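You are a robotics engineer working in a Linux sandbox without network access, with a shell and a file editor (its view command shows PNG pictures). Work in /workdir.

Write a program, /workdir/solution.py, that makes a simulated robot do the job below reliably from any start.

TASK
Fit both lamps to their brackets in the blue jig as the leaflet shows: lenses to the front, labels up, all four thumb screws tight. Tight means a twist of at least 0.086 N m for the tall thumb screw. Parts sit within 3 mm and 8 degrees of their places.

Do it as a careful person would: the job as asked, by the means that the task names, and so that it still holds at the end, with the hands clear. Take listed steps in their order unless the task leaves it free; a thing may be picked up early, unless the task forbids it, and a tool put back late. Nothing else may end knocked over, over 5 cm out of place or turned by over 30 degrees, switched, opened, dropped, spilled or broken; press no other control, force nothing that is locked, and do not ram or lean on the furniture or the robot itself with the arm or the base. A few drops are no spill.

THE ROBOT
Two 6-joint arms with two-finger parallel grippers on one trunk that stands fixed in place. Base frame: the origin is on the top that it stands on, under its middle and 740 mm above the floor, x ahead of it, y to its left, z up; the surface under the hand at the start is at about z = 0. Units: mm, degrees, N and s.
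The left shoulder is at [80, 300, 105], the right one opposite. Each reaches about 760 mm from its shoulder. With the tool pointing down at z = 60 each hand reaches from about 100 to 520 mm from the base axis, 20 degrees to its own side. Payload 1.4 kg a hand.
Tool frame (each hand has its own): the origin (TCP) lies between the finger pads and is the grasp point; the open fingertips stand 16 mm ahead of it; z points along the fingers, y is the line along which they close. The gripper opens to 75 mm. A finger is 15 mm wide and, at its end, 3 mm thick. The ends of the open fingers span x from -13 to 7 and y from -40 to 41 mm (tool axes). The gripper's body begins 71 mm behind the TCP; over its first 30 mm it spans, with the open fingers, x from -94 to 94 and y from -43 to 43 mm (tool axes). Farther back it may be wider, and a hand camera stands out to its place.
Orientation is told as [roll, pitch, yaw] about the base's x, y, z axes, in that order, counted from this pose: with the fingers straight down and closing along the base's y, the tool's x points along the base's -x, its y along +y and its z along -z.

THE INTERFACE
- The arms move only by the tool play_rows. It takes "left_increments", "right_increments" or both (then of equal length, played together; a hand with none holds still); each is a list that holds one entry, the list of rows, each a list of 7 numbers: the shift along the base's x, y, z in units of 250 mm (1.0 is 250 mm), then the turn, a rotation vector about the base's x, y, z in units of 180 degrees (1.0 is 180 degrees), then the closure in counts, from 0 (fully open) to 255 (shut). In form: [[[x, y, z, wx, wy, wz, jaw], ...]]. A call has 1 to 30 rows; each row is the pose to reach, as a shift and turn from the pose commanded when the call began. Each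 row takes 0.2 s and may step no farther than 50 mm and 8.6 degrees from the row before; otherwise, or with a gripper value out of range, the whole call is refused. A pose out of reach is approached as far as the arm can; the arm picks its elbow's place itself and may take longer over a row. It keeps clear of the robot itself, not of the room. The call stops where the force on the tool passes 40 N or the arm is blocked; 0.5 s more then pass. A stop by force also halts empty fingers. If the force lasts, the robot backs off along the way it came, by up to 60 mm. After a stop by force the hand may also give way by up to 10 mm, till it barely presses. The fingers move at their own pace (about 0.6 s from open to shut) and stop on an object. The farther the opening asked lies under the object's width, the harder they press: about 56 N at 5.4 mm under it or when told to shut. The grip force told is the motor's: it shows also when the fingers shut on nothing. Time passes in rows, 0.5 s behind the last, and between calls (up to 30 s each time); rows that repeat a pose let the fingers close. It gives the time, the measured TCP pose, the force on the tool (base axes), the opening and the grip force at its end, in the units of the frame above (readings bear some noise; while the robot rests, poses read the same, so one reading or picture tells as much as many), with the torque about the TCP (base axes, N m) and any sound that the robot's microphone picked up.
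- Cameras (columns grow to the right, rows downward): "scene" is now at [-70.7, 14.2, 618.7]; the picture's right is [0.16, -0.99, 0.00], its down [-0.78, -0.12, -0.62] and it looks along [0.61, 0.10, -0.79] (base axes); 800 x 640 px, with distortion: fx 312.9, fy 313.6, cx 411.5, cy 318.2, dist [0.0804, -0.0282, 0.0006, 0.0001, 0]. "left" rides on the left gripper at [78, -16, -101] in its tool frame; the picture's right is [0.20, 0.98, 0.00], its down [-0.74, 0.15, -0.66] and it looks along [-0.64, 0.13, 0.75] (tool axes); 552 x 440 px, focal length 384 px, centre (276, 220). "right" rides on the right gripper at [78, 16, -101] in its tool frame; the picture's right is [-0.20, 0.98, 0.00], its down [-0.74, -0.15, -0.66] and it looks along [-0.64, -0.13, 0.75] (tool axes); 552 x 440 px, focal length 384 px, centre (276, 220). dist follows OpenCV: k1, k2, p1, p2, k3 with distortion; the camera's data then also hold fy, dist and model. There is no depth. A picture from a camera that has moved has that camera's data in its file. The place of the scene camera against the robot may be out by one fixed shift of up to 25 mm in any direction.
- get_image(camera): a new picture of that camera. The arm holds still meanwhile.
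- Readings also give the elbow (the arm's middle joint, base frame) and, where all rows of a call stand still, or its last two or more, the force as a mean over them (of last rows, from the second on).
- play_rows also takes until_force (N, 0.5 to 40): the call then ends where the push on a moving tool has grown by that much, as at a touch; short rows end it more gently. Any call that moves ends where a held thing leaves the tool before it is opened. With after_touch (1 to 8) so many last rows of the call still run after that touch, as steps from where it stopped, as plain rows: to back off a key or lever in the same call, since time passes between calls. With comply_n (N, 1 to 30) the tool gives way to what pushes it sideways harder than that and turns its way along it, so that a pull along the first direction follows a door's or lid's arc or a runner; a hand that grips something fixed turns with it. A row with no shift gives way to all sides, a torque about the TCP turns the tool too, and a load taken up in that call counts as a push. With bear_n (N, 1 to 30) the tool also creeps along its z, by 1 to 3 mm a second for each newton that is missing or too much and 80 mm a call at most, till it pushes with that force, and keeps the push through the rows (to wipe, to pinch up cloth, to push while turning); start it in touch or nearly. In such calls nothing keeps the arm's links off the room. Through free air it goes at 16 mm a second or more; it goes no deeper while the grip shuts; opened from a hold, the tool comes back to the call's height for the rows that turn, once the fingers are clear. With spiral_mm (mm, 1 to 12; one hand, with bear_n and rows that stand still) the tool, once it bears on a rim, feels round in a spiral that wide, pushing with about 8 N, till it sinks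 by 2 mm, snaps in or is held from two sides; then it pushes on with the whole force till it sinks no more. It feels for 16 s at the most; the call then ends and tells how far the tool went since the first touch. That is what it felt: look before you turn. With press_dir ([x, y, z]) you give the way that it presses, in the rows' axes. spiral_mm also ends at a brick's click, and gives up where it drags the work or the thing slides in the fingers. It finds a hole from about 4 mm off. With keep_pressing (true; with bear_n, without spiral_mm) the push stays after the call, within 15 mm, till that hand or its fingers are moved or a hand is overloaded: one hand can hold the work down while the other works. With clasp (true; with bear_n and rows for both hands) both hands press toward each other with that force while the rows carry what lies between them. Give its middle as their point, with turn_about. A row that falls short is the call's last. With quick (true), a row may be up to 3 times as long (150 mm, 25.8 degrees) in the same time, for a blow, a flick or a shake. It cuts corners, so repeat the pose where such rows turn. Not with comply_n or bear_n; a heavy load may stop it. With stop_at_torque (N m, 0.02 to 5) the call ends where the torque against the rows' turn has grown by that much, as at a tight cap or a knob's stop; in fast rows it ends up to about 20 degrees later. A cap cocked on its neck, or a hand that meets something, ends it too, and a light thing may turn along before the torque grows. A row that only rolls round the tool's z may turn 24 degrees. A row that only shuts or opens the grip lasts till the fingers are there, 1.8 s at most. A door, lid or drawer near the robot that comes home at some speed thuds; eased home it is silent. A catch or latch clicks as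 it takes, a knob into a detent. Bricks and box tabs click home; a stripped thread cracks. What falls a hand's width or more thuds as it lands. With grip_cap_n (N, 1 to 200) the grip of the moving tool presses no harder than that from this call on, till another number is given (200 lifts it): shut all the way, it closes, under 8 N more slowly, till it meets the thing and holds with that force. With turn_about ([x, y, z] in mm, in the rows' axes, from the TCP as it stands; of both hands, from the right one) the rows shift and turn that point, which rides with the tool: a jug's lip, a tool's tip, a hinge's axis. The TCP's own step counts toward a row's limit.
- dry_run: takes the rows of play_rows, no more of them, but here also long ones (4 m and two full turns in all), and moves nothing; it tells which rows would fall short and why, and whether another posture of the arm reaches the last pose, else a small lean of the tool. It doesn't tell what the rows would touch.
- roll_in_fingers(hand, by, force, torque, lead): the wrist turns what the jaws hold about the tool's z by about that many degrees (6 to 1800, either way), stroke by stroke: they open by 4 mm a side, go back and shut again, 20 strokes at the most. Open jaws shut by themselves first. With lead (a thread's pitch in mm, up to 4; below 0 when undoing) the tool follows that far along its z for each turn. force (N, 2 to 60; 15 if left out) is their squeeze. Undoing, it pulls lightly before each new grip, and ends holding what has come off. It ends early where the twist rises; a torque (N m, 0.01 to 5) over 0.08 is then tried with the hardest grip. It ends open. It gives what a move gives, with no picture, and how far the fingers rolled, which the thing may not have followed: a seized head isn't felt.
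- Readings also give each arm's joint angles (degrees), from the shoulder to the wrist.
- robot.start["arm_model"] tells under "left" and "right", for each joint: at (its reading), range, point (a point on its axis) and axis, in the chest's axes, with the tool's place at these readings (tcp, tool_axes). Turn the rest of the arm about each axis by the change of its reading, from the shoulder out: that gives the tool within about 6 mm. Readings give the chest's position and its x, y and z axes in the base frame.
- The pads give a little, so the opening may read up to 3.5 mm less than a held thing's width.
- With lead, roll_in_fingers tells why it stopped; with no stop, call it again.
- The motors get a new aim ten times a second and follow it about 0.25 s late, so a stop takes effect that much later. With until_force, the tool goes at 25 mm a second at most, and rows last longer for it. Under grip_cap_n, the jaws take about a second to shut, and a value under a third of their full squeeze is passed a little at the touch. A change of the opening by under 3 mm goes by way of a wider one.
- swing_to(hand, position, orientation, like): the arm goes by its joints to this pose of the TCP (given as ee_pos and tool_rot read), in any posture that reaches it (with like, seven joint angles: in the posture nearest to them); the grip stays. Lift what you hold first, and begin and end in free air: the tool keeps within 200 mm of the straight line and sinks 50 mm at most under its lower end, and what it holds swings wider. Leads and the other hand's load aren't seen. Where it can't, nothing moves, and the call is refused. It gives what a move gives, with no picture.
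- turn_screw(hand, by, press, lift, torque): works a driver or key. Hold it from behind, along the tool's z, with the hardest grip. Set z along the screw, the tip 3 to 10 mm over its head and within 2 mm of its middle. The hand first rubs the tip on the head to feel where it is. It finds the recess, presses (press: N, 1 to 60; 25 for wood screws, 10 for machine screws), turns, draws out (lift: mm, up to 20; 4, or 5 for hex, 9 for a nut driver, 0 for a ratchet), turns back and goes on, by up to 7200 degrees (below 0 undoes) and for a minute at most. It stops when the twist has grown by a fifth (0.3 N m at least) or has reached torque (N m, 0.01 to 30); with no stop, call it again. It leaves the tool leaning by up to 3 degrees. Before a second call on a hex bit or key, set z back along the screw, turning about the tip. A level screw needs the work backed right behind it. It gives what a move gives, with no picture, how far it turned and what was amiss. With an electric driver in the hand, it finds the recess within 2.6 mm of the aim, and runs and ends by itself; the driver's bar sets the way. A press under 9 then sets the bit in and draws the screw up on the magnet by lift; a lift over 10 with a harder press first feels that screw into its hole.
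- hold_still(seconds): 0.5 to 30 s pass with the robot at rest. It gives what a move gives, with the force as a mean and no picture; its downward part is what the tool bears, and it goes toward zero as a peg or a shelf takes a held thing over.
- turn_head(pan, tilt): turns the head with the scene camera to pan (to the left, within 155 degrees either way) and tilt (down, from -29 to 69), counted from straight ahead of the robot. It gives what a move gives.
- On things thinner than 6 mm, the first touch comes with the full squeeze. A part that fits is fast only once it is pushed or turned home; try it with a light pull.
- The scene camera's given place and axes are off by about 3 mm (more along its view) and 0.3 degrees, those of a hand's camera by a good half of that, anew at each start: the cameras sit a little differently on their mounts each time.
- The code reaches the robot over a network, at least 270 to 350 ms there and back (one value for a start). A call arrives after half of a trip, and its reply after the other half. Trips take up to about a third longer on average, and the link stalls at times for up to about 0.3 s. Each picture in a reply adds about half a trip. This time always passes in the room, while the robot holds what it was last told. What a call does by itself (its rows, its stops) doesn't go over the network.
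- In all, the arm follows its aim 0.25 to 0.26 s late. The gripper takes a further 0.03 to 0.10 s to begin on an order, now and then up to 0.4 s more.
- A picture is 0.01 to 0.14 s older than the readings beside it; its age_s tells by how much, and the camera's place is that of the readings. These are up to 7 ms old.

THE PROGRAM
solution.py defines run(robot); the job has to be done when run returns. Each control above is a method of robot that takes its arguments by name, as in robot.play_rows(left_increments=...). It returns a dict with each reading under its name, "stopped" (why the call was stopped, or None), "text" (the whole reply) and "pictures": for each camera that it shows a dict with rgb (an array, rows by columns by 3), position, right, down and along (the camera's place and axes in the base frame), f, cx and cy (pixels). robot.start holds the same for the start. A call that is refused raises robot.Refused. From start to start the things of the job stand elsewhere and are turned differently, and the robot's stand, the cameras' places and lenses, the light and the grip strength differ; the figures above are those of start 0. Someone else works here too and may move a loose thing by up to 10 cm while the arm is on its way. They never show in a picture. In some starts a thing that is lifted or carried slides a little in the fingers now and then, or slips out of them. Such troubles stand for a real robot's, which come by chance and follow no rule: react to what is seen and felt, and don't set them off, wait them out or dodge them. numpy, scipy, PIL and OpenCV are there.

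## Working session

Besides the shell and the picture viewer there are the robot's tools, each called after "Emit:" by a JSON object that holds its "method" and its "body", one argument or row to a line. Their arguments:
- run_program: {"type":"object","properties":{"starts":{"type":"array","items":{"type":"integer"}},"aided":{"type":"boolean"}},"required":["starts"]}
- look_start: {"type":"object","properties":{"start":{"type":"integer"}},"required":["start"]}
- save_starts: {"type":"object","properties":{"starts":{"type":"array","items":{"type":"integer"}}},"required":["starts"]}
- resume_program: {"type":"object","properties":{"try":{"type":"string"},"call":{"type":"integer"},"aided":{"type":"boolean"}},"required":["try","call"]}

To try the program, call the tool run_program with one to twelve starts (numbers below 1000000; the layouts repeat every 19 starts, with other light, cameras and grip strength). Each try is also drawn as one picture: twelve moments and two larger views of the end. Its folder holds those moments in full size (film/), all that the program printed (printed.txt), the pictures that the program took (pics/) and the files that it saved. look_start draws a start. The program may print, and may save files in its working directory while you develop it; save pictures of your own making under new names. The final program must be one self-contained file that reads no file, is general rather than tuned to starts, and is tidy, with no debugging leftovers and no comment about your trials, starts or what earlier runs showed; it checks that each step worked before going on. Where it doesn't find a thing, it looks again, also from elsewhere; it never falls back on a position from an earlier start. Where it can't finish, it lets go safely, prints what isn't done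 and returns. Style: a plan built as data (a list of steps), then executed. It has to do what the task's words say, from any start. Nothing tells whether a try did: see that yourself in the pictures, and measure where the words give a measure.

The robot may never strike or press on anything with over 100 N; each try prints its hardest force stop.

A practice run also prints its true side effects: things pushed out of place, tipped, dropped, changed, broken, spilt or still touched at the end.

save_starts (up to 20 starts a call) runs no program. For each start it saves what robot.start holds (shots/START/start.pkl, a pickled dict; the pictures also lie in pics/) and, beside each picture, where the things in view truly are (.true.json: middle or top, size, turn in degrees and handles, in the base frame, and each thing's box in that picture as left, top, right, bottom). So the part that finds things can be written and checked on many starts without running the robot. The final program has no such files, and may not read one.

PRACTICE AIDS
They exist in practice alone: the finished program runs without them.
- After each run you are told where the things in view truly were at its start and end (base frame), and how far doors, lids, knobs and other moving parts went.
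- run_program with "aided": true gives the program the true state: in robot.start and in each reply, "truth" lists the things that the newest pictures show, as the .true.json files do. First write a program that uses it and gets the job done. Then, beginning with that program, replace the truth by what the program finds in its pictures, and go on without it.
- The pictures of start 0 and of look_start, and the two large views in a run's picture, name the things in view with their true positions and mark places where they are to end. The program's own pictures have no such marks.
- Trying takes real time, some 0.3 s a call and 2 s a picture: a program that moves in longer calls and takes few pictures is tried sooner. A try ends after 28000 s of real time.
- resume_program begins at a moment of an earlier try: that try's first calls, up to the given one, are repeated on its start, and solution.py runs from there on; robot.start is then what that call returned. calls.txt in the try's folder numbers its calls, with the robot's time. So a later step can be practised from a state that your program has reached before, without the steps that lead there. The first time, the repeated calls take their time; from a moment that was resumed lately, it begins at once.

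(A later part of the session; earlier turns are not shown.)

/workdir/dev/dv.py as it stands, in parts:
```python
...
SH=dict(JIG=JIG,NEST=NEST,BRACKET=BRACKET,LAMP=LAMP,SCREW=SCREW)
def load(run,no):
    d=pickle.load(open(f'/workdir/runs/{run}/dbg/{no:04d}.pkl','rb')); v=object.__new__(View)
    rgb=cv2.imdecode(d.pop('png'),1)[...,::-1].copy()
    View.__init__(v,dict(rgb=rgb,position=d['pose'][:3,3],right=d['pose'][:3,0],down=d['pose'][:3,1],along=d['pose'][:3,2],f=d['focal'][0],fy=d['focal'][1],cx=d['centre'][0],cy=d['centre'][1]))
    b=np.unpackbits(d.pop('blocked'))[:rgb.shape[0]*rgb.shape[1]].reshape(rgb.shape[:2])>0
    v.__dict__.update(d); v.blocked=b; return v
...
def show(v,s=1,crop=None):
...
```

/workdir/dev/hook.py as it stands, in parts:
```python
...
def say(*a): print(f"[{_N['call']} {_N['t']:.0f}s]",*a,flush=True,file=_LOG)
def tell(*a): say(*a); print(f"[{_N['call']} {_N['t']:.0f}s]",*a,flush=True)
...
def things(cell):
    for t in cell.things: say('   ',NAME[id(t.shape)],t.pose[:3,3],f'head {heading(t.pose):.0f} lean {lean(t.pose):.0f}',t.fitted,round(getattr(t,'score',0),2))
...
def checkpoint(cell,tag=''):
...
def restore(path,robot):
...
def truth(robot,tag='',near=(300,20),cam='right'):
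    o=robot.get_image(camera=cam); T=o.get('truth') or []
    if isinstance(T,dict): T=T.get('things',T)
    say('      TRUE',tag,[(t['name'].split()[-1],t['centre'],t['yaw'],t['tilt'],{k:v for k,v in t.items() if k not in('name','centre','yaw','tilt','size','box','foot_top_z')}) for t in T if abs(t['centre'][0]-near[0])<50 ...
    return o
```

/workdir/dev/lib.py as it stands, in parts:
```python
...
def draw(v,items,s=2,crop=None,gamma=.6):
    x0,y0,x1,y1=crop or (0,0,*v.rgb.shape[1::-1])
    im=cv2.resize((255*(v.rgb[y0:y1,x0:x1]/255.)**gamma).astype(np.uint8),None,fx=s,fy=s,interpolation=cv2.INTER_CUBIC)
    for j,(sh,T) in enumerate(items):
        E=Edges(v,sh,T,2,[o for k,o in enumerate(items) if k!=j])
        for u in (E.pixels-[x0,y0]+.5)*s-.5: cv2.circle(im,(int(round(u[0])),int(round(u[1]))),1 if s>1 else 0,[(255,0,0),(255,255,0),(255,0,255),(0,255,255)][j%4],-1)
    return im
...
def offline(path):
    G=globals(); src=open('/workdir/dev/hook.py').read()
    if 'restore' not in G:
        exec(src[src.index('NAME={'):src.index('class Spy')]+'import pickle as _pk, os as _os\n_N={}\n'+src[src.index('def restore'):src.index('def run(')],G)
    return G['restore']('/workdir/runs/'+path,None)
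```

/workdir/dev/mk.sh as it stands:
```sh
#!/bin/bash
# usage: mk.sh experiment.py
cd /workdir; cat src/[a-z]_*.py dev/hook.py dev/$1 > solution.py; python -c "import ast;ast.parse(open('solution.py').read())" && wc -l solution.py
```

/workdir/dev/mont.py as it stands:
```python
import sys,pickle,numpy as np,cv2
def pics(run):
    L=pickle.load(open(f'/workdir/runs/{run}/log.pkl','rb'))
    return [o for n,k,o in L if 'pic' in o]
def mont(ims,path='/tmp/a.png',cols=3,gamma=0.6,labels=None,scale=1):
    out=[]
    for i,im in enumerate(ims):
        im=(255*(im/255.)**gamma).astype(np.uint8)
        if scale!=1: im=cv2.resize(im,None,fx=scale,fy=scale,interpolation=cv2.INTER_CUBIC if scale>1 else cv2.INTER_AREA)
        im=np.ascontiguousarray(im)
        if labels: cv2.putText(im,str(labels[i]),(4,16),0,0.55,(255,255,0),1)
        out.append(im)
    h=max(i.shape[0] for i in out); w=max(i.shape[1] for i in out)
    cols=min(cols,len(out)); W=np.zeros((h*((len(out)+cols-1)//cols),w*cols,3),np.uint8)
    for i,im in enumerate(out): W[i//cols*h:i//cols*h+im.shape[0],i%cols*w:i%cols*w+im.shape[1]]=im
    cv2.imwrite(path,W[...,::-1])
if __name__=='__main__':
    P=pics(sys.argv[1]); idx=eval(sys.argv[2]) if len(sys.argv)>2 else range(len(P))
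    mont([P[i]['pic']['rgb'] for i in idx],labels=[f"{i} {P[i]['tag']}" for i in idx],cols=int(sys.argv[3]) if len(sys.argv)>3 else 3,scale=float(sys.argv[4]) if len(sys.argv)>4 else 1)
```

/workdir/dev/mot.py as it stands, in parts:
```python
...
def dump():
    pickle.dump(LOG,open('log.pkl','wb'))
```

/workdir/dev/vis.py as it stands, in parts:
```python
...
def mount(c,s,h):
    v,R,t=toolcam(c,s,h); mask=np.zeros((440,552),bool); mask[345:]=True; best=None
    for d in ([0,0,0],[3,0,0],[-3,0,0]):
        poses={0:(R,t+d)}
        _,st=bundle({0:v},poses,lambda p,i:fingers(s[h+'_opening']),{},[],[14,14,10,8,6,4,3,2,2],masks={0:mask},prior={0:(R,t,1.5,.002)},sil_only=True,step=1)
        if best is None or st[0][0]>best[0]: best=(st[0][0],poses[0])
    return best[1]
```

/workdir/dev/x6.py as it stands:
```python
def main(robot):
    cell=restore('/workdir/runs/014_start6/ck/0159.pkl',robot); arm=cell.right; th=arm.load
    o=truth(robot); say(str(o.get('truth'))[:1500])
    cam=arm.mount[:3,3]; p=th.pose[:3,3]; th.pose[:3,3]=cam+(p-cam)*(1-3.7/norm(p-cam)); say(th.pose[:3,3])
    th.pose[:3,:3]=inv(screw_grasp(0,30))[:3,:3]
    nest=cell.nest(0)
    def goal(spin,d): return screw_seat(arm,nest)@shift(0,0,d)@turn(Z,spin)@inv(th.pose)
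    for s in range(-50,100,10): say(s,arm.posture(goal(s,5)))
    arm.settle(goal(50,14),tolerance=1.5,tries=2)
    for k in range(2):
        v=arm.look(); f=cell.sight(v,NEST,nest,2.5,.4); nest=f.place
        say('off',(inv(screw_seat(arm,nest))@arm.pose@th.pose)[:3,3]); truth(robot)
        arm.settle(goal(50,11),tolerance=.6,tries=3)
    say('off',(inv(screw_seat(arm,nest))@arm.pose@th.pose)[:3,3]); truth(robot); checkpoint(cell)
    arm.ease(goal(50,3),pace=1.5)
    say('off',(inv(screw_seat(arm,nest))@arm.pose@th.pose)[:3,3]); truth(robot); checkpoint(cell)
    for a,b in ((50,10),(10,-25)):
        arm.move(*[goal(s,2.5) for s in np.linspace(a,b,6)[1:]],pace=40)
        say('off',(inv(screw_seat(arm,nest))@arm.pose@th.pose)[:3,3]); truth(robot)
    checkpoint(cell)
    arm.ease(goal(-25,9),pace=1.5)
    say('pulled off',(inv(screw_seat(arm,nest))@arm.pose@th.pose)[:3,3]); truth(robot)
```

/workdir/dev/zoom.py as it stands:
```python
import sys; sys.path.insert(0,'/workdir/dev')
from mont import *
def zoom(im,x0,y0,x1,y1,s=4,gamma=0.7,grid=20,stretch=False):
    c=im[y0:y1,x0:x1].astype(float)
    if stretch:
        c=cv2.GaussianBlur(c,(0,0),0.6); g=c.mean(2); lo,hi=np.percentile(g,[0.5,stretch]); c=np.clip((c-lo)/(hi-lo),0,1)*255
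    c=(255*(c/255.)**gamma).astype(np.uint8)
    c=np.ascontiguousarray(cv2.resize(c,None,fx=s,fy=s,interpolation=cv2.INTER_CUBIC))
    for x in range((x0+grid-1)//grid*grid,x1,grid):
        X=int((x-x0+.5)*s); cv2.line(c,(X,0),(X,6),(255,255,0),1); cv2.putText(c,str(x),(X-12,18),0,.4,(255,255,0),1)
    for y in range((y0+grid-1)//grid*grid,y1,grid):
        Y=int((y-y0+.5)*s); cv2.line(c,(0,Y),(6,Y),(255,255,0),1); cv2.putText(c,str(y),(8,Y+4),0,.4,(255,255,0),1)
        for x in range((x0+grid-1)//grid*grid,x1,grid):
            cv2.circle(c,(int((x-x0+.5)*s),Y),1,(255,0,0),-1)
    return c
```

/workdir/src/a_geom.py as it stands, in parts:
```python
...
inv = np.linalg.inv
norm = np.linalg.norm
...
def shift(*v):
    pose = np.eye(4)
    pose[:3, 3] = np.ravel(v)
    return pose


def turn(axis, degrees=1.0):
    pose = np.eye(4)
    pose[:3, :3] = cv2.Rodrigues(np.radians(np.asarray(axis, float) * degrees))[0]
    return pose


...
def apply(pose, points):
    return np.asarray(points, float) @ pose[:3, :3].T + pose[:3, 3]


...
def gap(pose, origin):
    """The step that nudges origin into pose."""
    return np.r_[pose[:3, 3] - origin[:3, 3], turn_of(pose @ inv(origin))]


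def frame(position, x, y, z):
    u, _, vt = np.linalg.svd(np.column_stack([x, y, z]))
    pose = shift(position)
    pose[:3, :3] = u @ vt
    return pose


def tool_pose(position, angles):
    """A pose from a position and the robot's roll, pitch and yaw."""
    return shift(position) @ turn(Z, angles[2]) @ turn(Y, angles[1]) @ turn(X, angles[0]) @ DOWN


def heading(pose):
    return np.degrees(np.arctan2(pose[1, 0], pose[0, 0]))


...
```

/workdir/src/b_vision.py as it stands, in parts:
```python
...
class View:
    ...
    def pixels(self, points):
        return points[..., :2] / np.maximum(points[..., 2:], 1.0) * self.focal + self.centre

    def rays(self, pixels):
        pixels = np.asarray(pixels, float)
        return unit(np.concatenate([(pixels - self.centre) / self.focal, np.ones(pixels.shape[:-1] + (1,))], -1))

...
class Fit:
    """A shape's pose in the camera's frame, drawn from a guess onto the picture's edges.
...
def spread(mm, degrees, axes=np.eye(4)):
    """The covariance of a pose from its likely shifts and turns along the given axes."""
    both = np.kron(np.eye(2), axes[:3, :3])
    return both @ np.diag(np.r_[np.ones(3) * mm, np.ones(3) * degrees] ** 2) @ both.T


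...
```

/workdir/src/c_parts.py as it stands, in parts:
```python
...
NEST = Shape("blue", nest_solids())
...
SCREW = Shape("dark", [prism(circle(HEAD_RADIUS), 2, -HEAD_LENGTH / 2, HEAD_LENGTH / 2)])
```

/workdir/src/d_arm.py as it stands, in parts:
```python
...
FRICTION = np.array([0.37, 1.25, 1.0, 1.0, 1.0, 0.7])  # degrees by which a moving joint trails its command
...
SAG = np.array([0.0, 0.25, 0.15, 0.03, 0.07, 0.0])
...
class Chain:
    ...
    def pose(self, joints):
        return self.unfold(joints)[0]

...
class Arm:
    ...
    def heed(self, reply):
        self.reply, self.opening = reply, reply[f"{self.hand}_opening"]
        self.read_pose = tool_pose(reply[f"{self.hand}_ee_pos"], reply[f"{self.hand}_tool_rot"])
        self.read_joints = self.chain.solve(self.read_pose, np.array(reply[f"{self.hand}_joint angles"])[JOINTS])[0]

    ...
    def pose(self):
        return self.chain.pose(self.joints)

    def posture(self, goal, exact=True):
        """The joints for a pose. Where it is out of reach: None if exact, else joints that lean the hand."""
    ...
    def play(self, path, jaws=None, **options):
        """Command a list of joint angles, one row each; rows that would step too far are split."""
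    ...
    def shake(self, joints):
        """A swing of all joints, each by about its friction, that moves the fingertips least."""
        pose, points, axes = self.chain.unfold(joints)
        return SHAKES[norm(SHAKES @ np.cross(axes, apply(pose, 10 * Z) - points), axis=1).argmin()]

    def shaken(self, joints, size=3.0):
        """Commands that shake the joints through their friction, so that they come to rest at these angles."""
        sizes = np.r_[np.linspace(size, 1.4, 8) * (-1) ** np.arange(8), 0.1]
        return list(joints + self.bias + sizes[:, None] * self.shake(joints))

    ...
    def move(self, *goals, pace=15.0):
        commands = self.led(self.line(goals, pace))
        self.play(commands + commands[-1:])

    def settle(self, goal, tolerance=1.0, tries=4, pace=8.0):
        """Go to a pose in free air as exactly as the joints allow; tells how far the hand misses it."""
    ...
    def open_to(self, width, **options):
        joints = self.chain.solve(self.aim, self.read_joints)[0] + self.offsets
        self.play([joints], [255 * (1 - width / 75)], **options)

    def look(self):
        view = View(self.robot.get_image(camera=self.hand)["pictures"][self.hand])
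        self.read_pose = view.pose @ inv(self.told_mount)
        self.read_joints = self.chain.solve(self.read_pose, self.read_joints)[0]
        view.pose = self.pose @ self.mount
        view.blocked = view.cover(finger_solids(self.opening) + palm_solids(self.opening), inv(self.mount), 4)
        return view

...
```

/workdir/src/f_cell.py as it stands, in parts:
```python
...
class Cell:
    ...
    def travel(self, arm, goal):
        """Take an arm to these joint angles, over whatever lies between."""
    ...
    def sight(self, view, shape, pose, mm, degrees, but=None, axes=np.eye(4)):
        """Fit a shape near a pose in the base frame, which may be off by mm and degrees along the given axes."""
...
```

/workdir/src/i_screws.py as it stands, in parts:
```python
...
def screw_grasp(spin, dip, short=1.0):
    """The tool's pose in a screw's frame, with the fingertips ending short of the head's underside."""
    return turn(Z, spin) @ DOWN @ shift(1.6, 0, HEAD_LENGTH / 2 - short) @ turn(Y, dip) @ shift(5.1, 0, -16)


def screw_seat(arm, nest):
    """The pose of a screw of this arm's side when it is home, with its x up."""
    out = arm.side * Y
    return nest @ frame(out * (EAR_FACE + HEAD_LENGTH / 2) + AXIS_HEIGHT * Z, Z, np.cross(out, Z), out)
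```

```bash
cd /workdir; cat > dev/x7.py <<'E'
def main(robot):
    cell=restore('/workdir/runs/014_start6/ck/0159.pkl',robot); arm=cell.right; th=arm.load
    nest=cell.nest(0); S=screw_seat(arm,nest)
    def goal(spin,d): return S@shift(0,0,d)@turn(Z,spin)@inv(th.pose)
    def rep(tag,q):
        a=(inv(S)@arm.pose@th.pose)[:3,3]
        arm.heed(robot.hold_still(seconds=0.5))
        tell(tag,a,(inv(S)@arm.pose@th.pose)[:3,3],arm.joints-q) if 0 else say('R',tag,a,(inv(S)@arm.pose@th.pose)[:3,3],arm.joints-q)
    q0,q1=arm.posture(goal(0,45)),arm.posture(goal(0,25)); say(q0,q1,q1-q0)
    lead=FRICTION*np.sign(q1-q0)
    for n in (1,4,10):
        for k in range(5):
            back=[q0-lead+arm.bias]*3
            arm.play(back+list(np.linspace(q0,q1,n+1)[1:]+lead+arm.bias)+[q1+lead+arm.bias]); rep(f'line{n}',q1)
    sh=np.sign(arm.shake(q1))
    for amp in (2.0,):
        for k in range(5):
            arm.play([q1-(amp+FRICTION)*sh+arm.bias]*2+[q1+FRICTION*sh+arm.bias]*2); rep(f'jump{amp}',q1)
    for k in range(5):
        arm.play(arm.shaken(q1)); rep('shake',q1)
E
dev/mk.sh x7.py
```

```text
1203 solution.py
```

Emit:
{"method": "resume_program", "body": {
  "try": "014_start6",
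  "call": 159
}}

```text
start 6: the program ran to its end; ended at 378 s after 0 calls; force stops 0; side effects: wb screw1l is still touched; picture: runs/016_start6/film.png
truly, at the start (base frame, mm): steel lamp bracket middle [204.0, 114.0, 28.0], turned -30.0 degrees; taped spot lamp middle [398.0, 157.0, 33.0], turned -49.0 degrees; steel lamp bracket middle [295.0, 261.0, 28.0], turned -60.0 degrees; taped spot lamp middle [433.0, 304.0, 33.0], turned -97.0 degrees; tall thumb screw middle [204.0, -250.0, 17.0], turned -74.0 degrees; tall thumb screw middle [190.0, -202.0, 17.0], turned -74.0 degrees; tall thumb screw middle [177.0, -154.0, 17.0], turned -74.0 degrees; tall thumb screw middle [380.0, -156.0, 9.0], turned -161.0 degrees; leaflet middle [616.0, 135.0, 133.0], turned -92.0 degrees; screw holder middle [183.0, -178.0, 8.0], turned -74.0 degrees
truly, at the end (base frame, mm): steel lamp bracket middle [435.0, 20.0, 90.0], turned 90.0 degrees; taped spot lamp middle [441.0, 21.0, 108.0], turned -90.0 degrees; steel lamp bracket middle [299.0, 20.0, 90.0], turned -90.0 degrees; taped spot lamp middle [305.0, 20.0, 108.0], turned -90.0 degrees; tall thumb screw middle [204.0, -250.0, 17.0], turned -74.0 degrees; tall thumb screw middle [191.0, -202.0, 17.0], turned -74.0 degrees; tall thumb screw middle [300.0, -45.0, 108.0], turned 19.0 degrees; screw holder middle [184.0, -178.0, 8.0], turned -74.0 degrees; white tray middle [57.0, 745.0, 13.0], turned -90.0 degrees; leaflet middle [616.0, 135.0, 133.0], turned -92.0 degrees
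[159 0s] Traceback (most recent call last):
  File "solution.py", line 1174, in run
    try: main(Spy(robot))
         ~~~~^^^^^^^^^^^^
  File "solution.py", line 1192, in main
    q0,q1=arm.posture(goal(0,45)),arm.posture(goal(0,25)); say(q0,q1,q1-q0)
                                                                     ~~^~~
TypeError: unsupported operand type(s) for -: 'NoneType' and 'NoneType'
```

```bash
cd /workdir; grep -v play runs/016_start6/log.txt | cut -c1-200
```

```text
[159 0s] Traceback (most recent call last):
  File "solution.py", line 1174, in run
    try: main(Spy(robot))
         ~~~~^^^^^^^^^^^^
  File "solution.py", line 1192, in main
    q0,q1=arm.posture(goal(0,45)),arm.posture(goal(0,25)); say(q0,q1,q1-q0)
                                                                     ~~^~~
TypeError: unsupported operand type(s) for -: 'NoneType' and 'NoneType'
```

```bash
cd /workdir; sed -i 's|^    nest=cell.nest(0); S=|    th.pose=inv(screw_grasp(0,30))\n    nest=cell.nest(0); S=|' dev/x7.py; dev/mk.sh x7.py
```

```text
1204 solution.py
```

Emit:
{"method": "resume_program", "body": {
  "try": "014_start6",
  "call": 159
}}

```text
start 6: the program ran to its end; ended at 479 s after 50 calls; force stops 0; side effects: wb screw1l is still touched; picture: runs/017_start6/film.png
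truly, at the start (base frame, mm): steel lamp bracket middle [204.0, 114.0, 28.0], turned -30.0 degrees; taped spot lamp middle [398.0, 157.0, 33.0], turned -49.0 degrees; steel lamp bracket middle [295.0, 261.0, 28.0], turned -60.0 degrees; taped spot lamp middle [433.0, 304.0, 33.0], turned -97.0 degrees; tall thumb screw middle [204.0, -250.0, 17.0], turned -74.0 degrees; tall thumb screw middle [190.0, -202.0, 17.0], turned -74.0 degrees; tall thumb screw middle [177.0, -154.0, 17.0], turned -74.0 degrees; tall thumb screw middle [380.0, -156.0, 9.0], turned -161.0 degrees; leaflet middle [616.0, 135.0, 133.0], turned -92.0 degrees; screw holder middle [183.0, -178.0, 8.0], turned -74.0 degrees
truly, at the end (base frame, mm): steel lamp bracket middle [435.0, 20.0, 90.0], turned 90.0 degrees; taped spot lamp middle [441.0, 21.0, 108.0], turned -90.0 degrees; steel lamp bracket middle [299.0, 20.0, 90.0], turned -90.0 degrees; taped spot lamp middle [305.0, 20.0, 108.0], turned -90.0 degrees; tall thumb screw middle [204.0, -250.0, 17.0], turned -74.0 degrees; tall thumb screw middle [191.0, -202.0, 17.0], turned -74.0 degrees; tall thumb screw middle [300.0, -44.0, 105.0], turned 14.0 degrees; screw holder middle [184.0, -178.0, 8.0], turned -74.0 degrees; white tray middle [57.0, 745.0, 13.0], turned -90.0 degrees; leaflet middle [616.0, 135.0, 133.0], turned -92.0 degrees
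```

```bash
cd /workdir; grep -v play runs/017_start6/log.txt | cut -c1-200
```

```text
[159 0s] [ 21.26 -10.04 130.41  26.52  36.65 -50.9 ] [ 25.28  -8.95 130.27  21.34  38.97 -45.54] [ 4.02  1.09 -0.14 -5.18  2.32  5.36]
[161 381s] R line1 [-3.28  2.62 23.25] [-2.67  1.59 23.22] [ 0.42  0.41  0.17 -0.35  0.07  0.29]
[163 385s] R line1 [-3.1   2.79 23.46] [-2.61  1.73 23.15] [ 0.55  0.34  0.11 -0.27  0.37  0.68]
[165 388s] R line1 [-3.8   2.79 24.57] [-3.62  1.71 24.27] [ 0.41  0.25  0.36 -0.35  0.47  0.7 ]
[167 391s] R line1 [-3.44  3.79 25.04] [-3.18  2.71 24.95] [ 0.2   0.29  0.19  0.31 -0.02  0.18]
[169 394s] R line1 [-3.59  2.14 23.95] [-3.5   1.16 24.05] [ 0.32  0.48  0.17 -0.23  0.23  0.39]
[171 398s] R line4 [-2.41  0.7  24.55] [-2.1   0.27 24.33] [ 0.28  0.12  0.28 -0.5   0.43  0.39]
[173 402s] R line4 [-2.73  1.1  25.16] [-1.19 -1.44 23.8 ] [ 0.19  0.43 -0.14 -0.44  0.31  0.33]
[175 405s] R line4 [-3.29 -0.08 24.53] [-3.09 -0.38 24.43] [ 0.16  0.44  0.2  -0.51  0.27  0.19]
[177 409s] R line4 [-3.51 -0.04 25.25] [-3.22 -0.47 24.95] [ 0.07  0.65 -0.13  0.06  0.27  0.24]
[179 413s] R line4 [-2.01 -0.22 24.93] [-2.12 -1.04 24.53] [ 0.17  0.39 -0.02 -0.31  0.47  0.36]
[181 418s] R line10 [-3.53  0.21 25.67] [-3.34  0.04 25.56] [ 0.04  0.52 -0.08  0.28  0.32  0.11]
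[183 423s] R line10 [-1.03 -1.45 24.76] [-0.83 -1.58 24.67] [-0.14  0.52 -0.24 -0.11 -0.18 -0.08]
[185 428s] R line10 [-0.24 -1.95 24.47] [-0.34 -2.12 24.36] [-0.11  0.57 -0.38 -0.14 -0.11  0.12]
[187 433s] R line10 [-1.49 -0.6  24.81] [-0.98 -1.11 24.4 ] [ 0.05  0.45 -0.25 -0.06  0.12  0.18]
[189 438s] R line10 [-3.41 -0.13 25.75] [-3.21 -0.33 25.64] [-0.04  0.55 -0.08  0.25  0.19 -0.22]
[191 441s] R jump2.0 [ 2.84 -0.78 24.81] [ 2.84 -1.31 24.81] [-0.16 -0.31 -0.03 -0.34 -0.22 -0.02]
[193 444s] R jump2.0 [ 2.9  -0.5  25.13] [ 2.48 -0.91 25.25] [-0.02 -0.53  0.06 -0.18  0.19 -0.22]
[195 448s] R jump2.0 [ 4.74 -1.5  25.09] [ 4.52 -1.59 25.1 ] [-0.21 -0.35 -0.5   0.38 -0.22 -0.41]
[197 451s] R jump2.0 [ 4.93 -0.55 24.2 ] [ 4.23 -0.44 24.21] [ 0.06 -0.62 -0.06 -0.26 -0.05  0.15]
[199 455s] R jump2.0 [ 4.35 -0.72 23.79] [ 3.92 -1.26 23.71] [ 0.14 -0.55  0.   -0.64  0.1   0.18]
[201 459s] R shake [-0.74 -0.83 25.88] [-0.75 -0.63 25.69] [-0.15  0.09  0.05 -0.06  0.02  0.03]
[203 464s] R shake [-0.74 -0.63 26.38] [-0.64 -0.53 26.28] [-0.25 -0.01  0.11  0.06 -0.02 -0.16]
[205 469s] R shake [-1.74 -0.43 25.6 ] [-1.54 -0.4  25.49] [-0.11  0.17  0.17 -0.21 -0.01 -0.08]
[207 474s] R shake [-0.13  0.56 24.68] [-0.03  0.49 24.68] [ 0.08 -0.06  0.1  -0.12 -0.02  0.08]
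[209 478s] R shake [-0.55  0.27 24.79] [-0.45  0.2  24.79] [ 0.05  0.1  -0.03  0.02  0.01  0.07]
```

```bash
cd /workdir; cat > dev/x8.py <<'E'
def main(robot):
    cell=restore('/workdir/runs/014_start6/ck/0142.pkl',robot); arm=cell.right
    th=min([t for t in cell.things if t.shape is SCREW],key=lambda t:norm(t.pose[:2,3]-[177,-154]))
    g=screw_grasp(105,30); P=th.pose.copy()
    def tr(tag):
        o=robot.get_image(camera='right'); t=[t for t in o['truth'] if 'thumb' in t['name'] and norm(np.array(t['centre'][:2])-[177,-154])<20]
        say('R',tag,[(x['centre'],x['yaw'],x['tilt'],x['foot_top_z']) for x in t],'hand',gap(arm.pose,P@g),arm.opening,arm.reply['right_gripper_force'])
    tr('start')
    arm.settle(shift(2*Z)@P@g,tries=1); tr('settle+2')
    arm.settle(shift(-0*Z)@P@g,tries=1); tr('settle0')
    arm.settle(shift(-3*Z)@P@g,tries=1); tr('settle-3')
    arm.bias=-SAG
    arm.settle(shift(3.5*Z)@P@g,tries=2); tr('settle3.5')
    arm.open_to(0); tr('shut')
    arm.move(shift(5*Z)@arm.pose,pace=3); tr('up5')
    arm.move(shift(25*Z)@P@g,pace=5); tr('up25')
    arm.settle(shift(25*Z)@P@g,tries=1); tr('settled')
    arm.settle(shift(25*Z)@P@g,tries=1); tr('settled')
    cell.things.remove(th); arm.load,th.pose=th,inv(g)
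    v=arm.look(); f=cell.sight(v,SCREW,arm.pose@th.pose,[3,3,.1],.1,but=th); say('in hand',(inv(arm.pose)@f.place)[:3,3],th.pose[:3,3]); th.pose=inv(arm.pose)@f.place@turn(Z,105)
    seat=screw_seat(arm,cell.nest(0))
    cell.travel(arm,arm.posture(seat@shift(0,0,60)@inv(th.pose),False))
    for s in (0,30,-30,0):
        arm.settle(seat@shift(0,0,25)@turn(Z,s)@inv(th.pose),tries=1); truth(robot,s)
    checkpoint(cell)
E
dev/mk.sh x8.py
```

```text
1208 solution.py
```

Emit:
{"method": "resume_program", "body": {
  "try": "014_start6",
  "call": 142,
  "aided": true
}}

```text
start 6: the program ran to its end; ended at 415 s after 33 calls; force stops 0; side effects: wb screw1l is still touched; picture: runs/018_start6/film.png
truly, at the start (base frame, mm): steel lamp bracket middle [204.0, 114.0, 28.0], turned -30.0 degrees; taped spot lamp middle [398.0, 157.0, 33.0], turned -49.0 degrees; steel lamp bracket middle [295.0, 261.0, 28.0], turned -60.0 degrees; taped spot lamp middle [433.0, 304.0, 33.0], turned -97.0 degrees; tall thumb screw middle [204.0, -250.0, 17.0], turned -74.0 degrees; tall thumb screw middle [190.0, -202.0, 17.0], turned -74.0 degrees; tall thumb screw middle [177.0, -154.0, 17.0], turned -74.0 degrees; tall thumb screw middle [380.0, -156.0, 9.0], turned -161.0 degrees; leaflet middle [616.0, 135.0, 133.0], turned -92.0 degrees; screw holder middle [183.0, -178.0, 8.0], turned -74.0 degrees
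truly, at the end (base frame, mm): steel lamp bracket middle [435.0, 20.0, 90.0], turned 90.0 degrees; taped spot lamp middle [441.0, 21.0, 108.0], turned -90.0 degrees; steel lamp bracket middle [299.0, 20.0, 90.0], turned -90.0 degrees; taped spot lamp middle [305.0, 20.0, 108.0], turned -90.0 degrees; tall thumb screw middle [204.0, -251.0, 17.0], turned -74.0 degrees; tall thumb screw middle [191.0, -202.0, 17.0], turned -74.0 degrees; tall thumb screw middle [302.0, -43.0, 107.0], turned -3.0 degrees; tall thumb screw middle [380.0, -156.0, 9.0], turned -161.0 degrees; screw holder middle [184.0, -178.0, 8.0], turned -74.0 degrees; white tray middle [57.0, 745.0, 13.0], turned -90.0 degrees; leaflet middle [616.0, 135.0, 133.0], turned -92.0 degrees
```

```bash
cd /workdir; grep -v play runs/018_start6/log.txt | cut -c1-250
```

```text
[143 0s] R start [([177.0, -154.0, 17.0], -74.0, 0, [8.0, 25.0])] hand [-0.27  0.5  12.05  0.13  0.09 -0.24] 35.9 0.1
[144 346s]   settle right 1 calls [-0.11  0.58  0.48  0.13  0.09 -0.14] bias [ 0.07 -0.31  0.06 -0.05  0.22 -0.01]
[145 346s] R settle+2 [([177.0, -154.0, 17.0], -74.0, 0, [8.0, 25.0])] hand [-0.11  0.58  2.48  0.13  0.09 -0.14] 35.9 0.2
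[146 350s]   settle right 1 calls [-0.52 -2.16  1.87 -0.82  0.24 -0.02] bias [ 0.09 -0.38  0.13 -0.48  0.21 -0.01]
[147 350s] R settle0 [([177.0, -154.0, 17.0], -74.0, 0, [8.0, 25.0])] hand [-0.52 -2.16  1.87 -0.82  0.24 -0.02] 35.9 0.0
[148 354s]   settle right 1 calls [-0.12 -2.46  4.67 -0.78  0.07  0.27] bias [ 0.07 -0.19  0.24 -1.14  0.08  0.06]
[149 354s] R settle-3 [([177.0, -154.0, 17.0], -74.0, 0, [8.0, 25.0])] hand [-0.12 -2.46  1.67 -0.78  0.07  0.27] 36.3 0.1
[151 361s]   settle right 2 calls [-0.43 -1.11  0.19  0.11  0.18 -0.19] bias [ 0.06 -0.23 -0.11 -0.04  0.17 -0.02]
[152 361s] R settle3.5 [([177.0, -155.0, 17.0], -74.0, 0, [8.0, 25.0])] hand [-0.43 -1.11  3.69  0.11  0.18 -0.19] 35.9 0.1
[154 362s] R shut [([177.0, -154.0, 17.0], -74.0, 3, [8.0, 26.0])] hand [-0.52 -1.1   3.79  0.13  0.1  -0.04] 19.6 51.6
[156 364s] R up5 [([178.0, -153.0, 23.0], -74.0, 3, [14.0, 32.0])] hand [ 0.2   0.23  9.03  0.56  0.02 -0.05] 19.6 52.3
[158 367s] R up25 [([178.0, -153.0, 39.0], -74.0, 3, [30.0, 48.0])] hand [ 0.36  0.35 25.89  0.58 -0.07  0.  ] 19.6 52.2
[159 371s]   settle right 1 calls [ 0.08  0.56 -0.77  0.01  0.16  0.01] bias [ 0.09 -0.33 -0.07  0.01  0.23  0.04]
[160 371s] R settled [([177.0, -153.0, 37.0], -74.0, 3, [28.0, 47.0])] hand [ 0.08  0.56 24.23  0.01  0.16  0.01] 19.6 52.2
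[161 375s]   settle right 1 calls [-0.11  0.58  0.03  0.06 -0.01  0.01] bias [ 0.05 -0.35 -0.02  0.01  0.24  0.02]
[162 375s] R settled [([177.0, -153.0, 38.0], -74.0, 3, [29.0, 47.0])] hand [-0.11  0.58 25.03  0.06 -0.01  0.01] 19.6 52.6
[163 375s]   sight SCREW share 0.77 n 22 at [ 176.06 -155.75   46.49] moved [-1.03  0.73 -0.01  0.    0.    0.  ]
[163 375s] in hand [-5.58  0.8  11.7 ] [-4.74 -0.   12.17]
[165 385s]   settle right 1 calls [-0.71 -0.28  0.64 -0.25  0.01 -0.05] bias [-0.01 -0.25  0.04 -0.21  0.1   0.01]
[166 385s]       TRUE 0 [('bracket', [299.0, 20.0, 90.0], -90.0, 0, {}), ('lamp', [305.0, 20.0, 108.0], -90.0, 90, {}), ('screw', [301.0, -44.0, 110.0], -2.0, 90, {})]
[168 394s]   settle right 2 calls [-0.37 -0.44 -3.62 -0.25  1.15 -0.06] bias [ 0.1  -0.59  0.12 -0.41  0.27 -0.15]
[169 394s]       TRUE 30 [('bracket', [299.0, 20.0, 90.0], -90.0, 0, {}), ('lamp', [305.0, 20.0, 108.0], -90.0, 90, {}), ('screw', [301.0, -44.0, 104.0], 0.0, 88, {})]
[171 406s]   settle right 2 calls [-0.2  -0.83 -0.61 -0.34 -0.51 -0.06] bias [ 0.08 -0.4  -0.05 -0.26  0.02 -0.14]
[172 406s]       TRUE -30 [('bracket', [299.0, 20.0, 90.0], -90.0, 0, {}), ('lamp', [305.0, 20.0, 108.0], -90.0, 90, {}), ('screw', [302.0, -44.0, 109.0], 180.0, 91, {})]
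[174 415s]   settle right 2 calls [ 0.85 -0.42 -2.36 -0.36 -0.61  0.13] bias [ 0.04 -0.46 -0.18 -0.1  -0.19  0.17]
[175 415s]       TRUE 0 [('bracket', [299.0, 20.0, 90.0], -90.0, 0, {}), ('lamp', [305.0, 20.0, 108.0], -90.0, 90, {}), ('screw', [302.0, -43.0, 107.0], -3.0, 90, {})]
[175 415s] checkpoint 
```

```bash
cd /workdir; python - <<'E'
import sys; sys.path.insert(0,'dev')
from dv import *
R='014_start6'; ims=[]
for n,px in ((155,(275.4,126.5)),(157,(329.5,169)),(153,(291.3,224.5))):
    v=load(R,n); it=[i for i in v.items if i['name']=='NEST'][0]
    for name,T in (('tight',it['pose']),('loose',Fit(v,NEST,it['pose'],spread(3,2),5,[(SH[a],b) for a,b in it['others']]).pose)):
        u=v.pixels(apply(T,[0,-38,46])); 
        eye=inv(T)[:3,3]; r=inv(T)[:3,:3]@v.rays(px); p=eye+r*(-38-eye[1])/r[1]
        print(n,name,u,px,'hole in nest',p,'eye',eye,gap(v.pose@T,v.pose@it['guess']))
    ims.append(show(v,3,(170,0,390,240)))
mont(ims,cols=3,gamma=1,scale=.9)
E
```

```text
155 tight [275.37 126.18] (275.4, 126.5) hole in nest [  0.01 -38.    46.14] eye [ -15.78 -208.14   56.  ] [-0.31  0.62 -1.22  0.27  0.14 -0.13]
155 loose [275.3  125.94] (275.4, 126.5) hole in nest [ -0.   -38.    46.24] eye [ -15.63 -207.85   57.28] [-0.26  0.72 -1.04  0.67  0.1  -0.18]
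157 tight [329.35 168.49] (329.5, 169) hole in nest [ -0.03 -38.    46.23] eye [   4.14 -208.84   34.8 ] [ 0.01  0.33 -1.7   0.33  0.21  0.07]
157 loose [329.09 168.39] (329.5, 169) hole in nest [ -0.14 -38.    46.29] eye [   3.45 -208.89   35.78] [-0.09  0.55 -1.56  0.64  0.29  0.27]
153 tight [291.6  225.33] (291.3, 224.5) hole in nest [  0.07 -38.    45.6 ] eye [ -16.24 -207.54   12.88] [-1.12 -0.11 -1.13  0.31  0.05 -0.01]
153 loose [291.68 225.26] (291.3, 224.5) hole in nest [  0.11 -38.    45.63] eye [ -16.45 -207.65   13.73] [-1.13  0.08 -0.98  0.58 -0.05  0.06]
```

View /tmp/a.png

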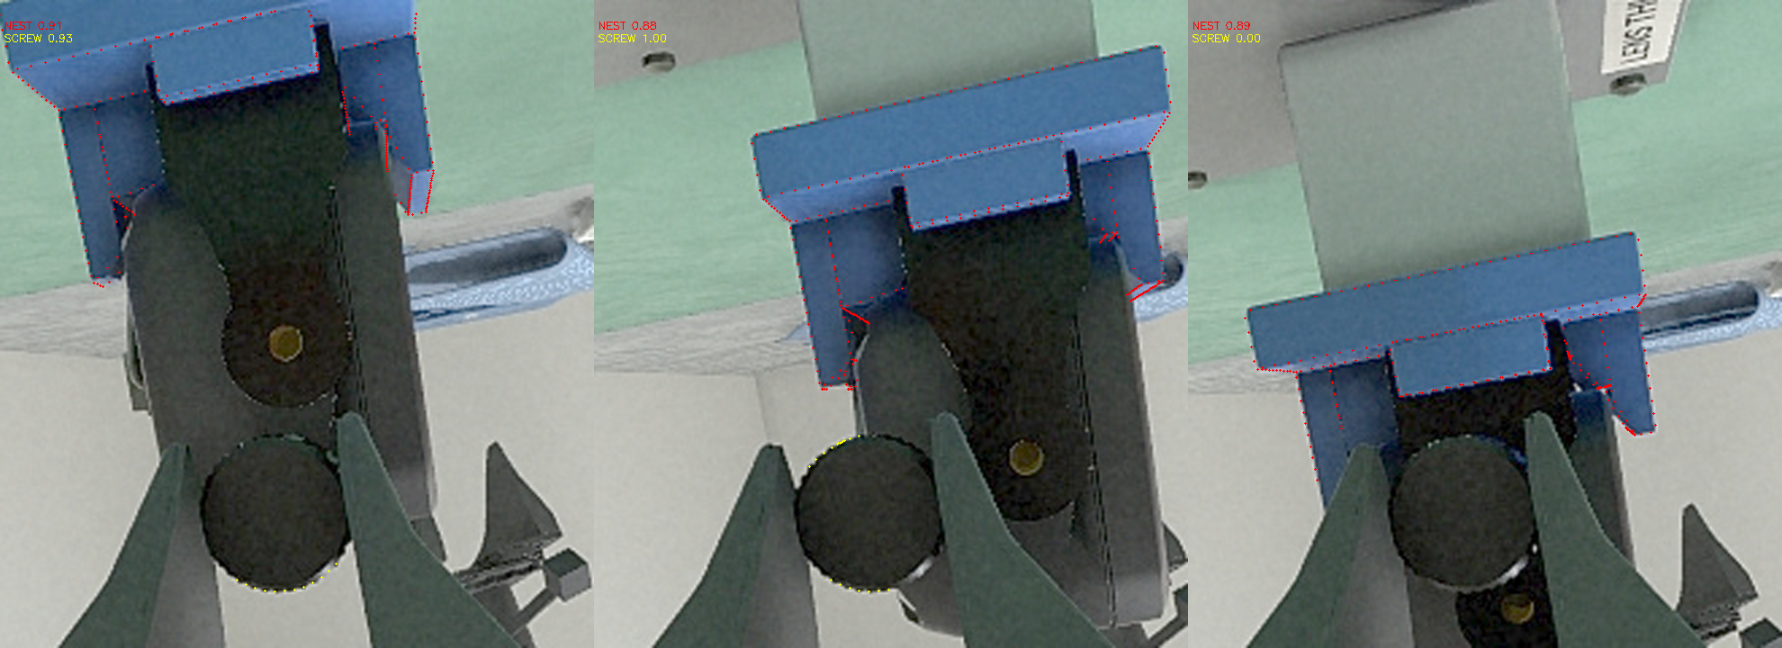

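```bash
cd /workdir; ls runs/018_start6/pics | tail -12; ls runs/015_start6/pics | tail -30; cat runs/018_start6/pics/$(ls runs/018_start6/pics | grep right.json | tail -1); tail -5 runs/018_start6/calls.txt
```

```text
199_right.json
199_right.png
200_right.json
200_right.png
204_right.json
204_right.png
207_right.json
207_right.png
211_right.json
211_right.png
214_right.json
214_right.png
197_right.json
197_right.png
198_right.json
198_right.png
202_right.json
202_right.png
203_right.json
203_right.png
208_right.json
208_right.png
209_right.json
209_right.png
213_right.json
213_right.png
215_right.json
215_right.png
217_right.json
217_right.png
220_right.json
220_right.png
222_right.json
222_right.png
{"position": [285.1, -186.0, 94.9], "right": [-0.98, 0.1033, 0.1703], "down": [0.1444, -0.2204, 0.9647], "along": [0.1372, 0.9699, 0.2011], "f": 383.5, "cx": 276.0, "cy": 220.0, "age_s": 0.034}171 406.0 s play_rows
172 406.3 s get_image
173 413.3 s play_rows
174 414.6 s play_rows
175 414.9 s get_image
```

```bash
cd /workdir; cat >> dev/lib.py <<'E'
def rawview(run,no,arm):
    from PIL import Image
    p=json.load(open(f'/workdir/runs/{run}/pics/{no:03d}_{arm.hand}.json')); p['rgb']=np.array(Image.open(f'/workdir/runs/{run}/pics/{no:03d}_{arm.hand}.png').convert('RGB'))
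    class R:
        def get_image(s,camera): return {'pictures':{camera:p}}
    arm.robot=R(); return arm.look()
E
python - <<'E'
import sys; sys.path.insert(0,'dev')
from lib import *
cell=offline('018_start6/ck/0175.pkl'); arm=cell.right; th=arm.load
print(cell.nest(0)[:3,3],heading(cell.nest(0)),arm.mount[:3,3],arm.told_mount[:3,3])
ims=[]
for n,tr in ((204,(301,-44,110)),(207,(301,-44,104)),(211,(302,-44,109)),(214,(302,-43,107))):
    v=rawview('018_start6',n,arm); f=cell.sight(v,NEST,cell.nest(0),2.5,1)
    s=arm.pose@th.pose
    print(n,round(f.share,2),gap(f.place,cell.nest(0)),'screw mid in nest',apply(inv(f.place)@s,[0,0,-4]),'true',np.array(tr)-[299,20,62])
    ims.append(draw(v,[(NEST,f.pose),(SCREW,inv(v.pose)@s)],3,(190,20,370,240),.45))
mont(ims,cols=4,gamma=1,scale=.8)
E
```

```text
[302.07  15.22  61.54] -0.861845871484885 [  76.59   18.15 -102.03] [  76.84   16.95 -100.72]
204 0.87 [-0.06  0.65 -1.14  0.95  0.05 -0.32] screw mid in nest [  1.65 -64.23  48.38] true [  2 -64  48]
207 0.93 [ 0.17  0.57  1.02  0.59 -0.08 -0.2 ] screw mid in nest [  1.61 -65.17  42.49] true [  2 -64  42]
211 0.87 [-2.09  0.23 -2.51  0.81  0.36  0.63] screw mid in nest [  2.34 -64.72  48.08] true [  3 -64  47]
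214 0.89 [ 0.71  0.34 -0.78  1.07  0.04 -0.5 ] screw mid in nest [  2.3  -64.11  45.56] true [  3 -63  45]
```

View /tmp/a.png

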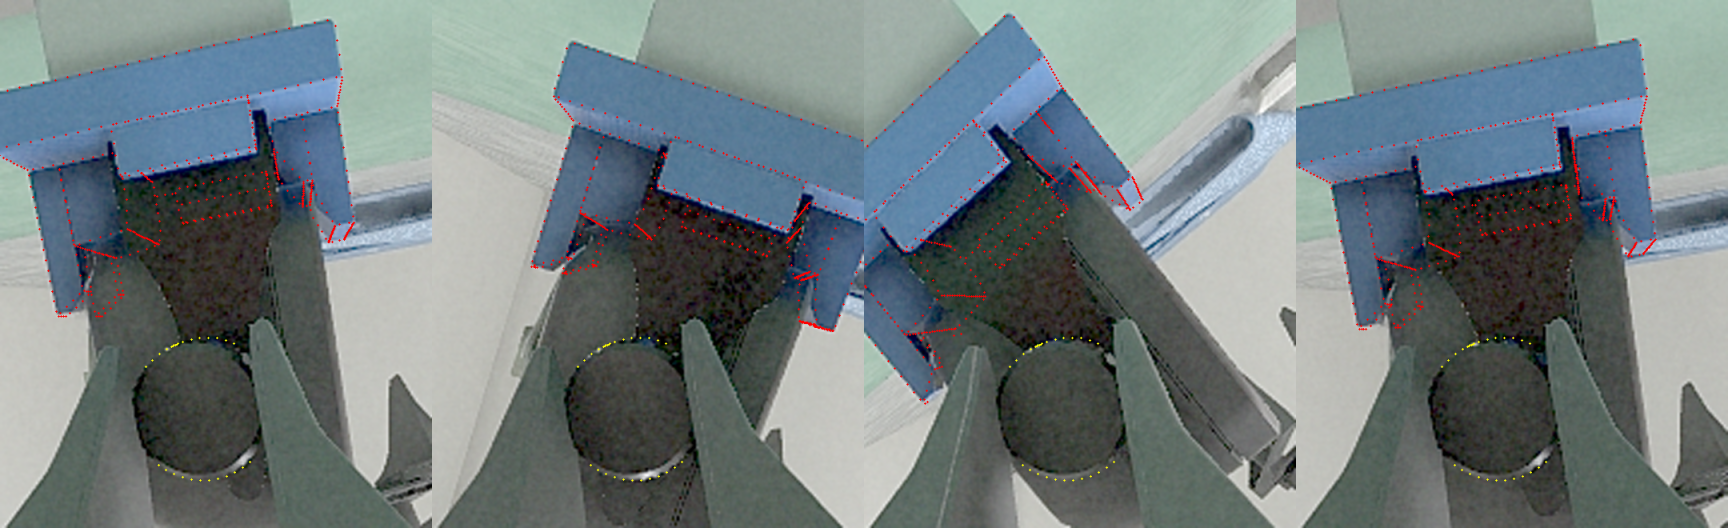

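```bash
cd /workdir; python - <<'E'
import sys; sys.path.insert(0,'dev')
from lib import *
cell=offline('018_start6/ck/0175.pkl'); arm=cell.right; th=arm.load
p0=arm.pose; r0=arm.read_pose
v=rawview('018_start6',214,arm)
print(gap(arm.pose,p0),gap(arm.read_pose,r0))
N=cell.nest(0); print((inv(N)@p0@th.pose), screw_seat(arm,np.eye(4)))
E
tail -12 runs/018_start6/log.txt | cut -c1-200
```

```text
[ 1.66 -0.72  0.03  0.04  0.03  0.01] [ 1.7  -0.71  0.03  0.03  0.03  0.  ]
[[ -0.01  -1.     0.     0.83]
 [  0.01  -0.    -1.   -67.92]
 [  1.    -0.01   0.01  43.55]
 [  0.     0.     0.     1.  ]] [[  0.   -1.    0.    0. ]
 [  0.    0.   -1.  -42.5]
 [  1.    0.    0.   46. ]
 [  0.    0.    0.    1. ]]
[165 385s]   settle right 1 calls [-0.71 -0.28  0.64 -0.25  0.01 -0.05] bias [-0.01 -0.25  0.04 -0.21  0.1   0.01]
[166 385s]       TRUE 0 [('bracket', [299.0, 20.0, 90.0], -90.0, 0, {}), ('lamp', [305.0, 20.0, 108.0], -90.0, 90, {}), ('screw', [301.0, -44.0, 110.0], -2.0, 90, {})]
[168 394s]     play r 28 at [300.67 -65.63 105.21] q-cmd [-0.27  0.81 -0.27  0.49 -0.43  0.4 ] open 19.6 52.1 F [2.0, 1.0, -0.6]
[168 394s]   settle right 2 calls [-0.37 -0.44 -3.62 -0.25  1.15 -0.06] bias [ 0.1  -0.59  0.12 -0.41  0.27 -0.15]
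[169 394s]       TRUE 30 [('bracket', [299.0, 20.0, 90.0], -90.0, 0, {}), ('lamp', [305.0, 20.0, 108.0], -90.0, 90, {}), ('screw', [301.0, -44.0, 104.0], 0.0, 88, {})]
[171 406s]     play r 46 at [301.86 -66.04 107.41] q-cmd [-0.02 -0.26  0.22 -0.19  0.41  0.05] open 19.6 51.8 F [1.7, -0.1, -0.7]
[171 406s]   settle right 2 calls [-0.2  -0.83 -0.61 -0.34 -0.51 -0.06] bias [ 0.08 -0.4  -0.05 -0.26  0.02 -0.14]
[172 406s]       TRUE -30 [('bracket', [299.0, 20.0, 90.0], -90.0, 0, {}), ('lamp', [305.0, 20.0, 108.0], -90.0, 90, {}), ('screw', [302.0, -44.0, 109.0], 180.0, 91, {})]
[174 415s]     play r 28 at [302.51 -65.62 106.2 ] q-cmd [ 0.03  0.26  0.15 -0.22  0.35 -0.55] open 19.6 52.5 F [1.0, -0.5, -1.0]
[174 415s]   settle right 2 calls [ 0.85 -0.42 -2.36 -0.36 -0.61  0.13] bias [ 0.04 -0.46 -0.18 -0.1  -0.19  0.17]
[175 415s]       TRUE 0 [('bracket', [299.0, 20.0, 90.0], -90.0, 0, {}), ('lamp', [305.0, 20.0, 108.0], -90.0, 90, {}), ('screw', [302.0, -43.0, 107.0], -3.0, 90, {})]
[175 415s] checkpoint 
```

```bash
cd /workdir; cat > dev/x9.py <<'E'
def main(robot):
    cell=restore('/workdir/runs/018_start6/ck/0175.pkl',robot); arm=cell.right; th=arm.load
    seat=screw_seat(arm,cell.nest(0)); D=[]
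    goals=[seat@shift(0,0,60)@turn(Z,s)@inv(th.pose) for s in (0,40,-40)]+[tool_pose([300,-200,180],a) for a in ((0,0,0),(0,0,90),(0,0,-60),(0,-40,0),(30,20,0))]
    for g in goals:
        cell.travel(arm,arm.posture(g,False)); o=robot.hold_still(seconds=2.0); arm.heed(o)
        p=robot.get_image(camera='right'); P=p['pictures']['right']
        V=frame(P['position'],P['right'],P['down'],P['along'])
        m=inv(arm.read_pose)@V; say('R',m[:3,3],gap(m,arm.told_mount),'base',arm.read_pose[:3,:3]@gap(m,arm.told_mount)[:3],P['position'],list(p))
        D.append((arm.read_pose,V))
    _pk.dump(D,open('D.pkl','wb'))
E
dev/mk.sh x9.py
```

```text
1194 solution.py
```

Emit:
{"method": "resume_program", "body": {
  "try": "018_start6",
  "call": 175
}}

```text
start 6: the program ran to its end; ended at 471 s after 24 calls; force stops 0; side effects: wb screw1l is still touched; picture: runs/019_start6/film.png
truly, at the start (base frame, mm): steel lamp bracket middle [204.0, 114.0, 28.0], turned -30.0 degrees; taped spot lamp middle [398.0, 157.0, 33.0], turned -49.0 degrees; steel lamp bracket middle [295.0, 261.0, 28.0], turned -60.0 degrees; taped spot lamp middle [433.0, 304.0, 33.0], turned -97.0 degrees; tall thumb screw middle [204.0, -250.0, 17.0], turned -74.0 degrees; tall thumb screw middle [190.0, -202.0, 17.0], turned -74.0 degrees; tall thumb screw middle [177.0, -154.0, 17.0], turned -74.0 degrees; tall thumb screw middle [380.0, -156.0, 9.0], turned -161.0 degrees; leaflet middle [616.0, 135.0, 133.0], turned -92.0 degrees; screw holder middle [183.0, -178.0, 8.0], turned -74.0 degrees
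truly, at the end (base frame, mm): steel lamp bracket middle [435.0, 20.0, 90.0], turned 90.0 degrees; taped spot lamp middle [441.0, 21.0, 108.0], turned -90.0 degrees; steel lamp bracket middle [299.0, 20.0, 90.0], turned -90.0 degrees; taped spot lamp middle [305.0, 20.0, 108.0], turned -90.0 degrees; tall thumb screw middle [204.0, -251.0, 17.0], turned -74.0 degrees; tall thumb screw middle [191.0, -202.0, 17.0], turned -74.0 degrees; tall thumb screw middle [310.0, -188.0, 167.0], turned 157.0 degrees; tall thumb screw middle [380.0, -156.0, 9.0], turned -161.0 degrees; screw holder middle [184.0, -178.0, 8.0], turned -74.0 degrees; white tray middle [57.0, 745.0, 13.0], turned -90.0 degrees
```

```bash
cd /workdir; grep " R " runs/019_start6/log.txt | cut -c1-300
```

```text
[178 420s] R [  77.3    15.19 -101.19] [ 0.46 -1.76 -0.47 -0.07  0.03 -0.  ] base [ 1.75 -0.67 -0.15] [ 284.6 -222.1   96.3] ['stopped', 'text', 'taken', 'pictures']
[181 426s] R [  78.22   15.01 -101.14] [ 1.38 -1.94 -0.42  0.02  0.01  0.04] base [ 2.13 -1.06  0.43] [ 296.6 -220.5   93.4] ['stopped', 'text', 'taken', 'pictures']
[184 433s] R [  76.97   15.2  -101.83] [ 0.13 -1.75 -1.11 -0.08  0.01  0.04] base [ 1.64 -1.04 -0.75] [ 278.7 -223.2  107.9] ['stopped', 'text', 'taken', 'pictures']
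[187 440s] R [  76.82   15.88 -101.11] [-0.02 -1.07 -0.39  0.04 -0.01 -0.07] base [-0.03 -1.1   0.29] [ 214.8 -182.9  275.8] ['stopped', 'text', 'taken', 'pictures']
[190 448s] R [  77.65   15.19 -100.99] [ 0.8  -1.76 -0.27 -0.02 -0.01 -0.01] base [ 1.7  -0.88  0.37] [ 274.5 -275.4  275.3] ['stopped', 'text', 'taken', 'pictures']
[193 457s] R [  76.96   16.49 -101.1 ] [ 0.12 -0.46 -0.38  0.02 -0.08  0.02] base [-0.51 -0.15  0.31] [ 271.1 -124.1  288.9] ['stopped', 'text', 'taken', 'pictures']
[196 464s] R [  76.61   15.95 -100.39] [-0.24 -1.    0.33  0.03  0.03 -0.06] base [ 0.39 -0.99 -0.16] [ 174.3 -177.3  216.2] ['stopped', 'text', 'taken', 'pictures']
[199 471s] R [  76.96   16.43 -101.28] [ 0.12 -0.52 -0.56  0.   -0.07 -0.01] base [-0.21 -0.72  0.21] [ 232.2 -225.6  285.2] ['stopped', 'text', 'taken', 'pictures']
```

```bash
cd /workdir; python - <<'E'
import pickle,numpy as np
np.set_printoptions(precision=2,suppress=True)
D=pickle.load(open('runs/019_start6/D.pkl','rb'))
A=np.vstack([np.c_[T[:3,:3],np.eye(3)] for T,V in D]); b=np.concatenate([V[:3,3]-T[:3,3] for T,V in D])
x=np.linalg.lstsq(A,b,rcond=None)[0]; print(x,(A@x-b).reshape(-1,3))
E
```

```text
[  77.62   16.01 -100.99    0.91   -0.18    0.25] [[ 0.11 -0.14 -0.14]
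 [-0.14  0.26 -0.02]
 [-0.33  0.24 -0.02]
 [ 0.14 -0.03  0.05]
 [ 0.11 -0.12  0.17]
 [ 0.19  0.16  0.06]
 [-0.25 -0.11  0.04]
 [ 0.18 -0.27 -0.15]]
```

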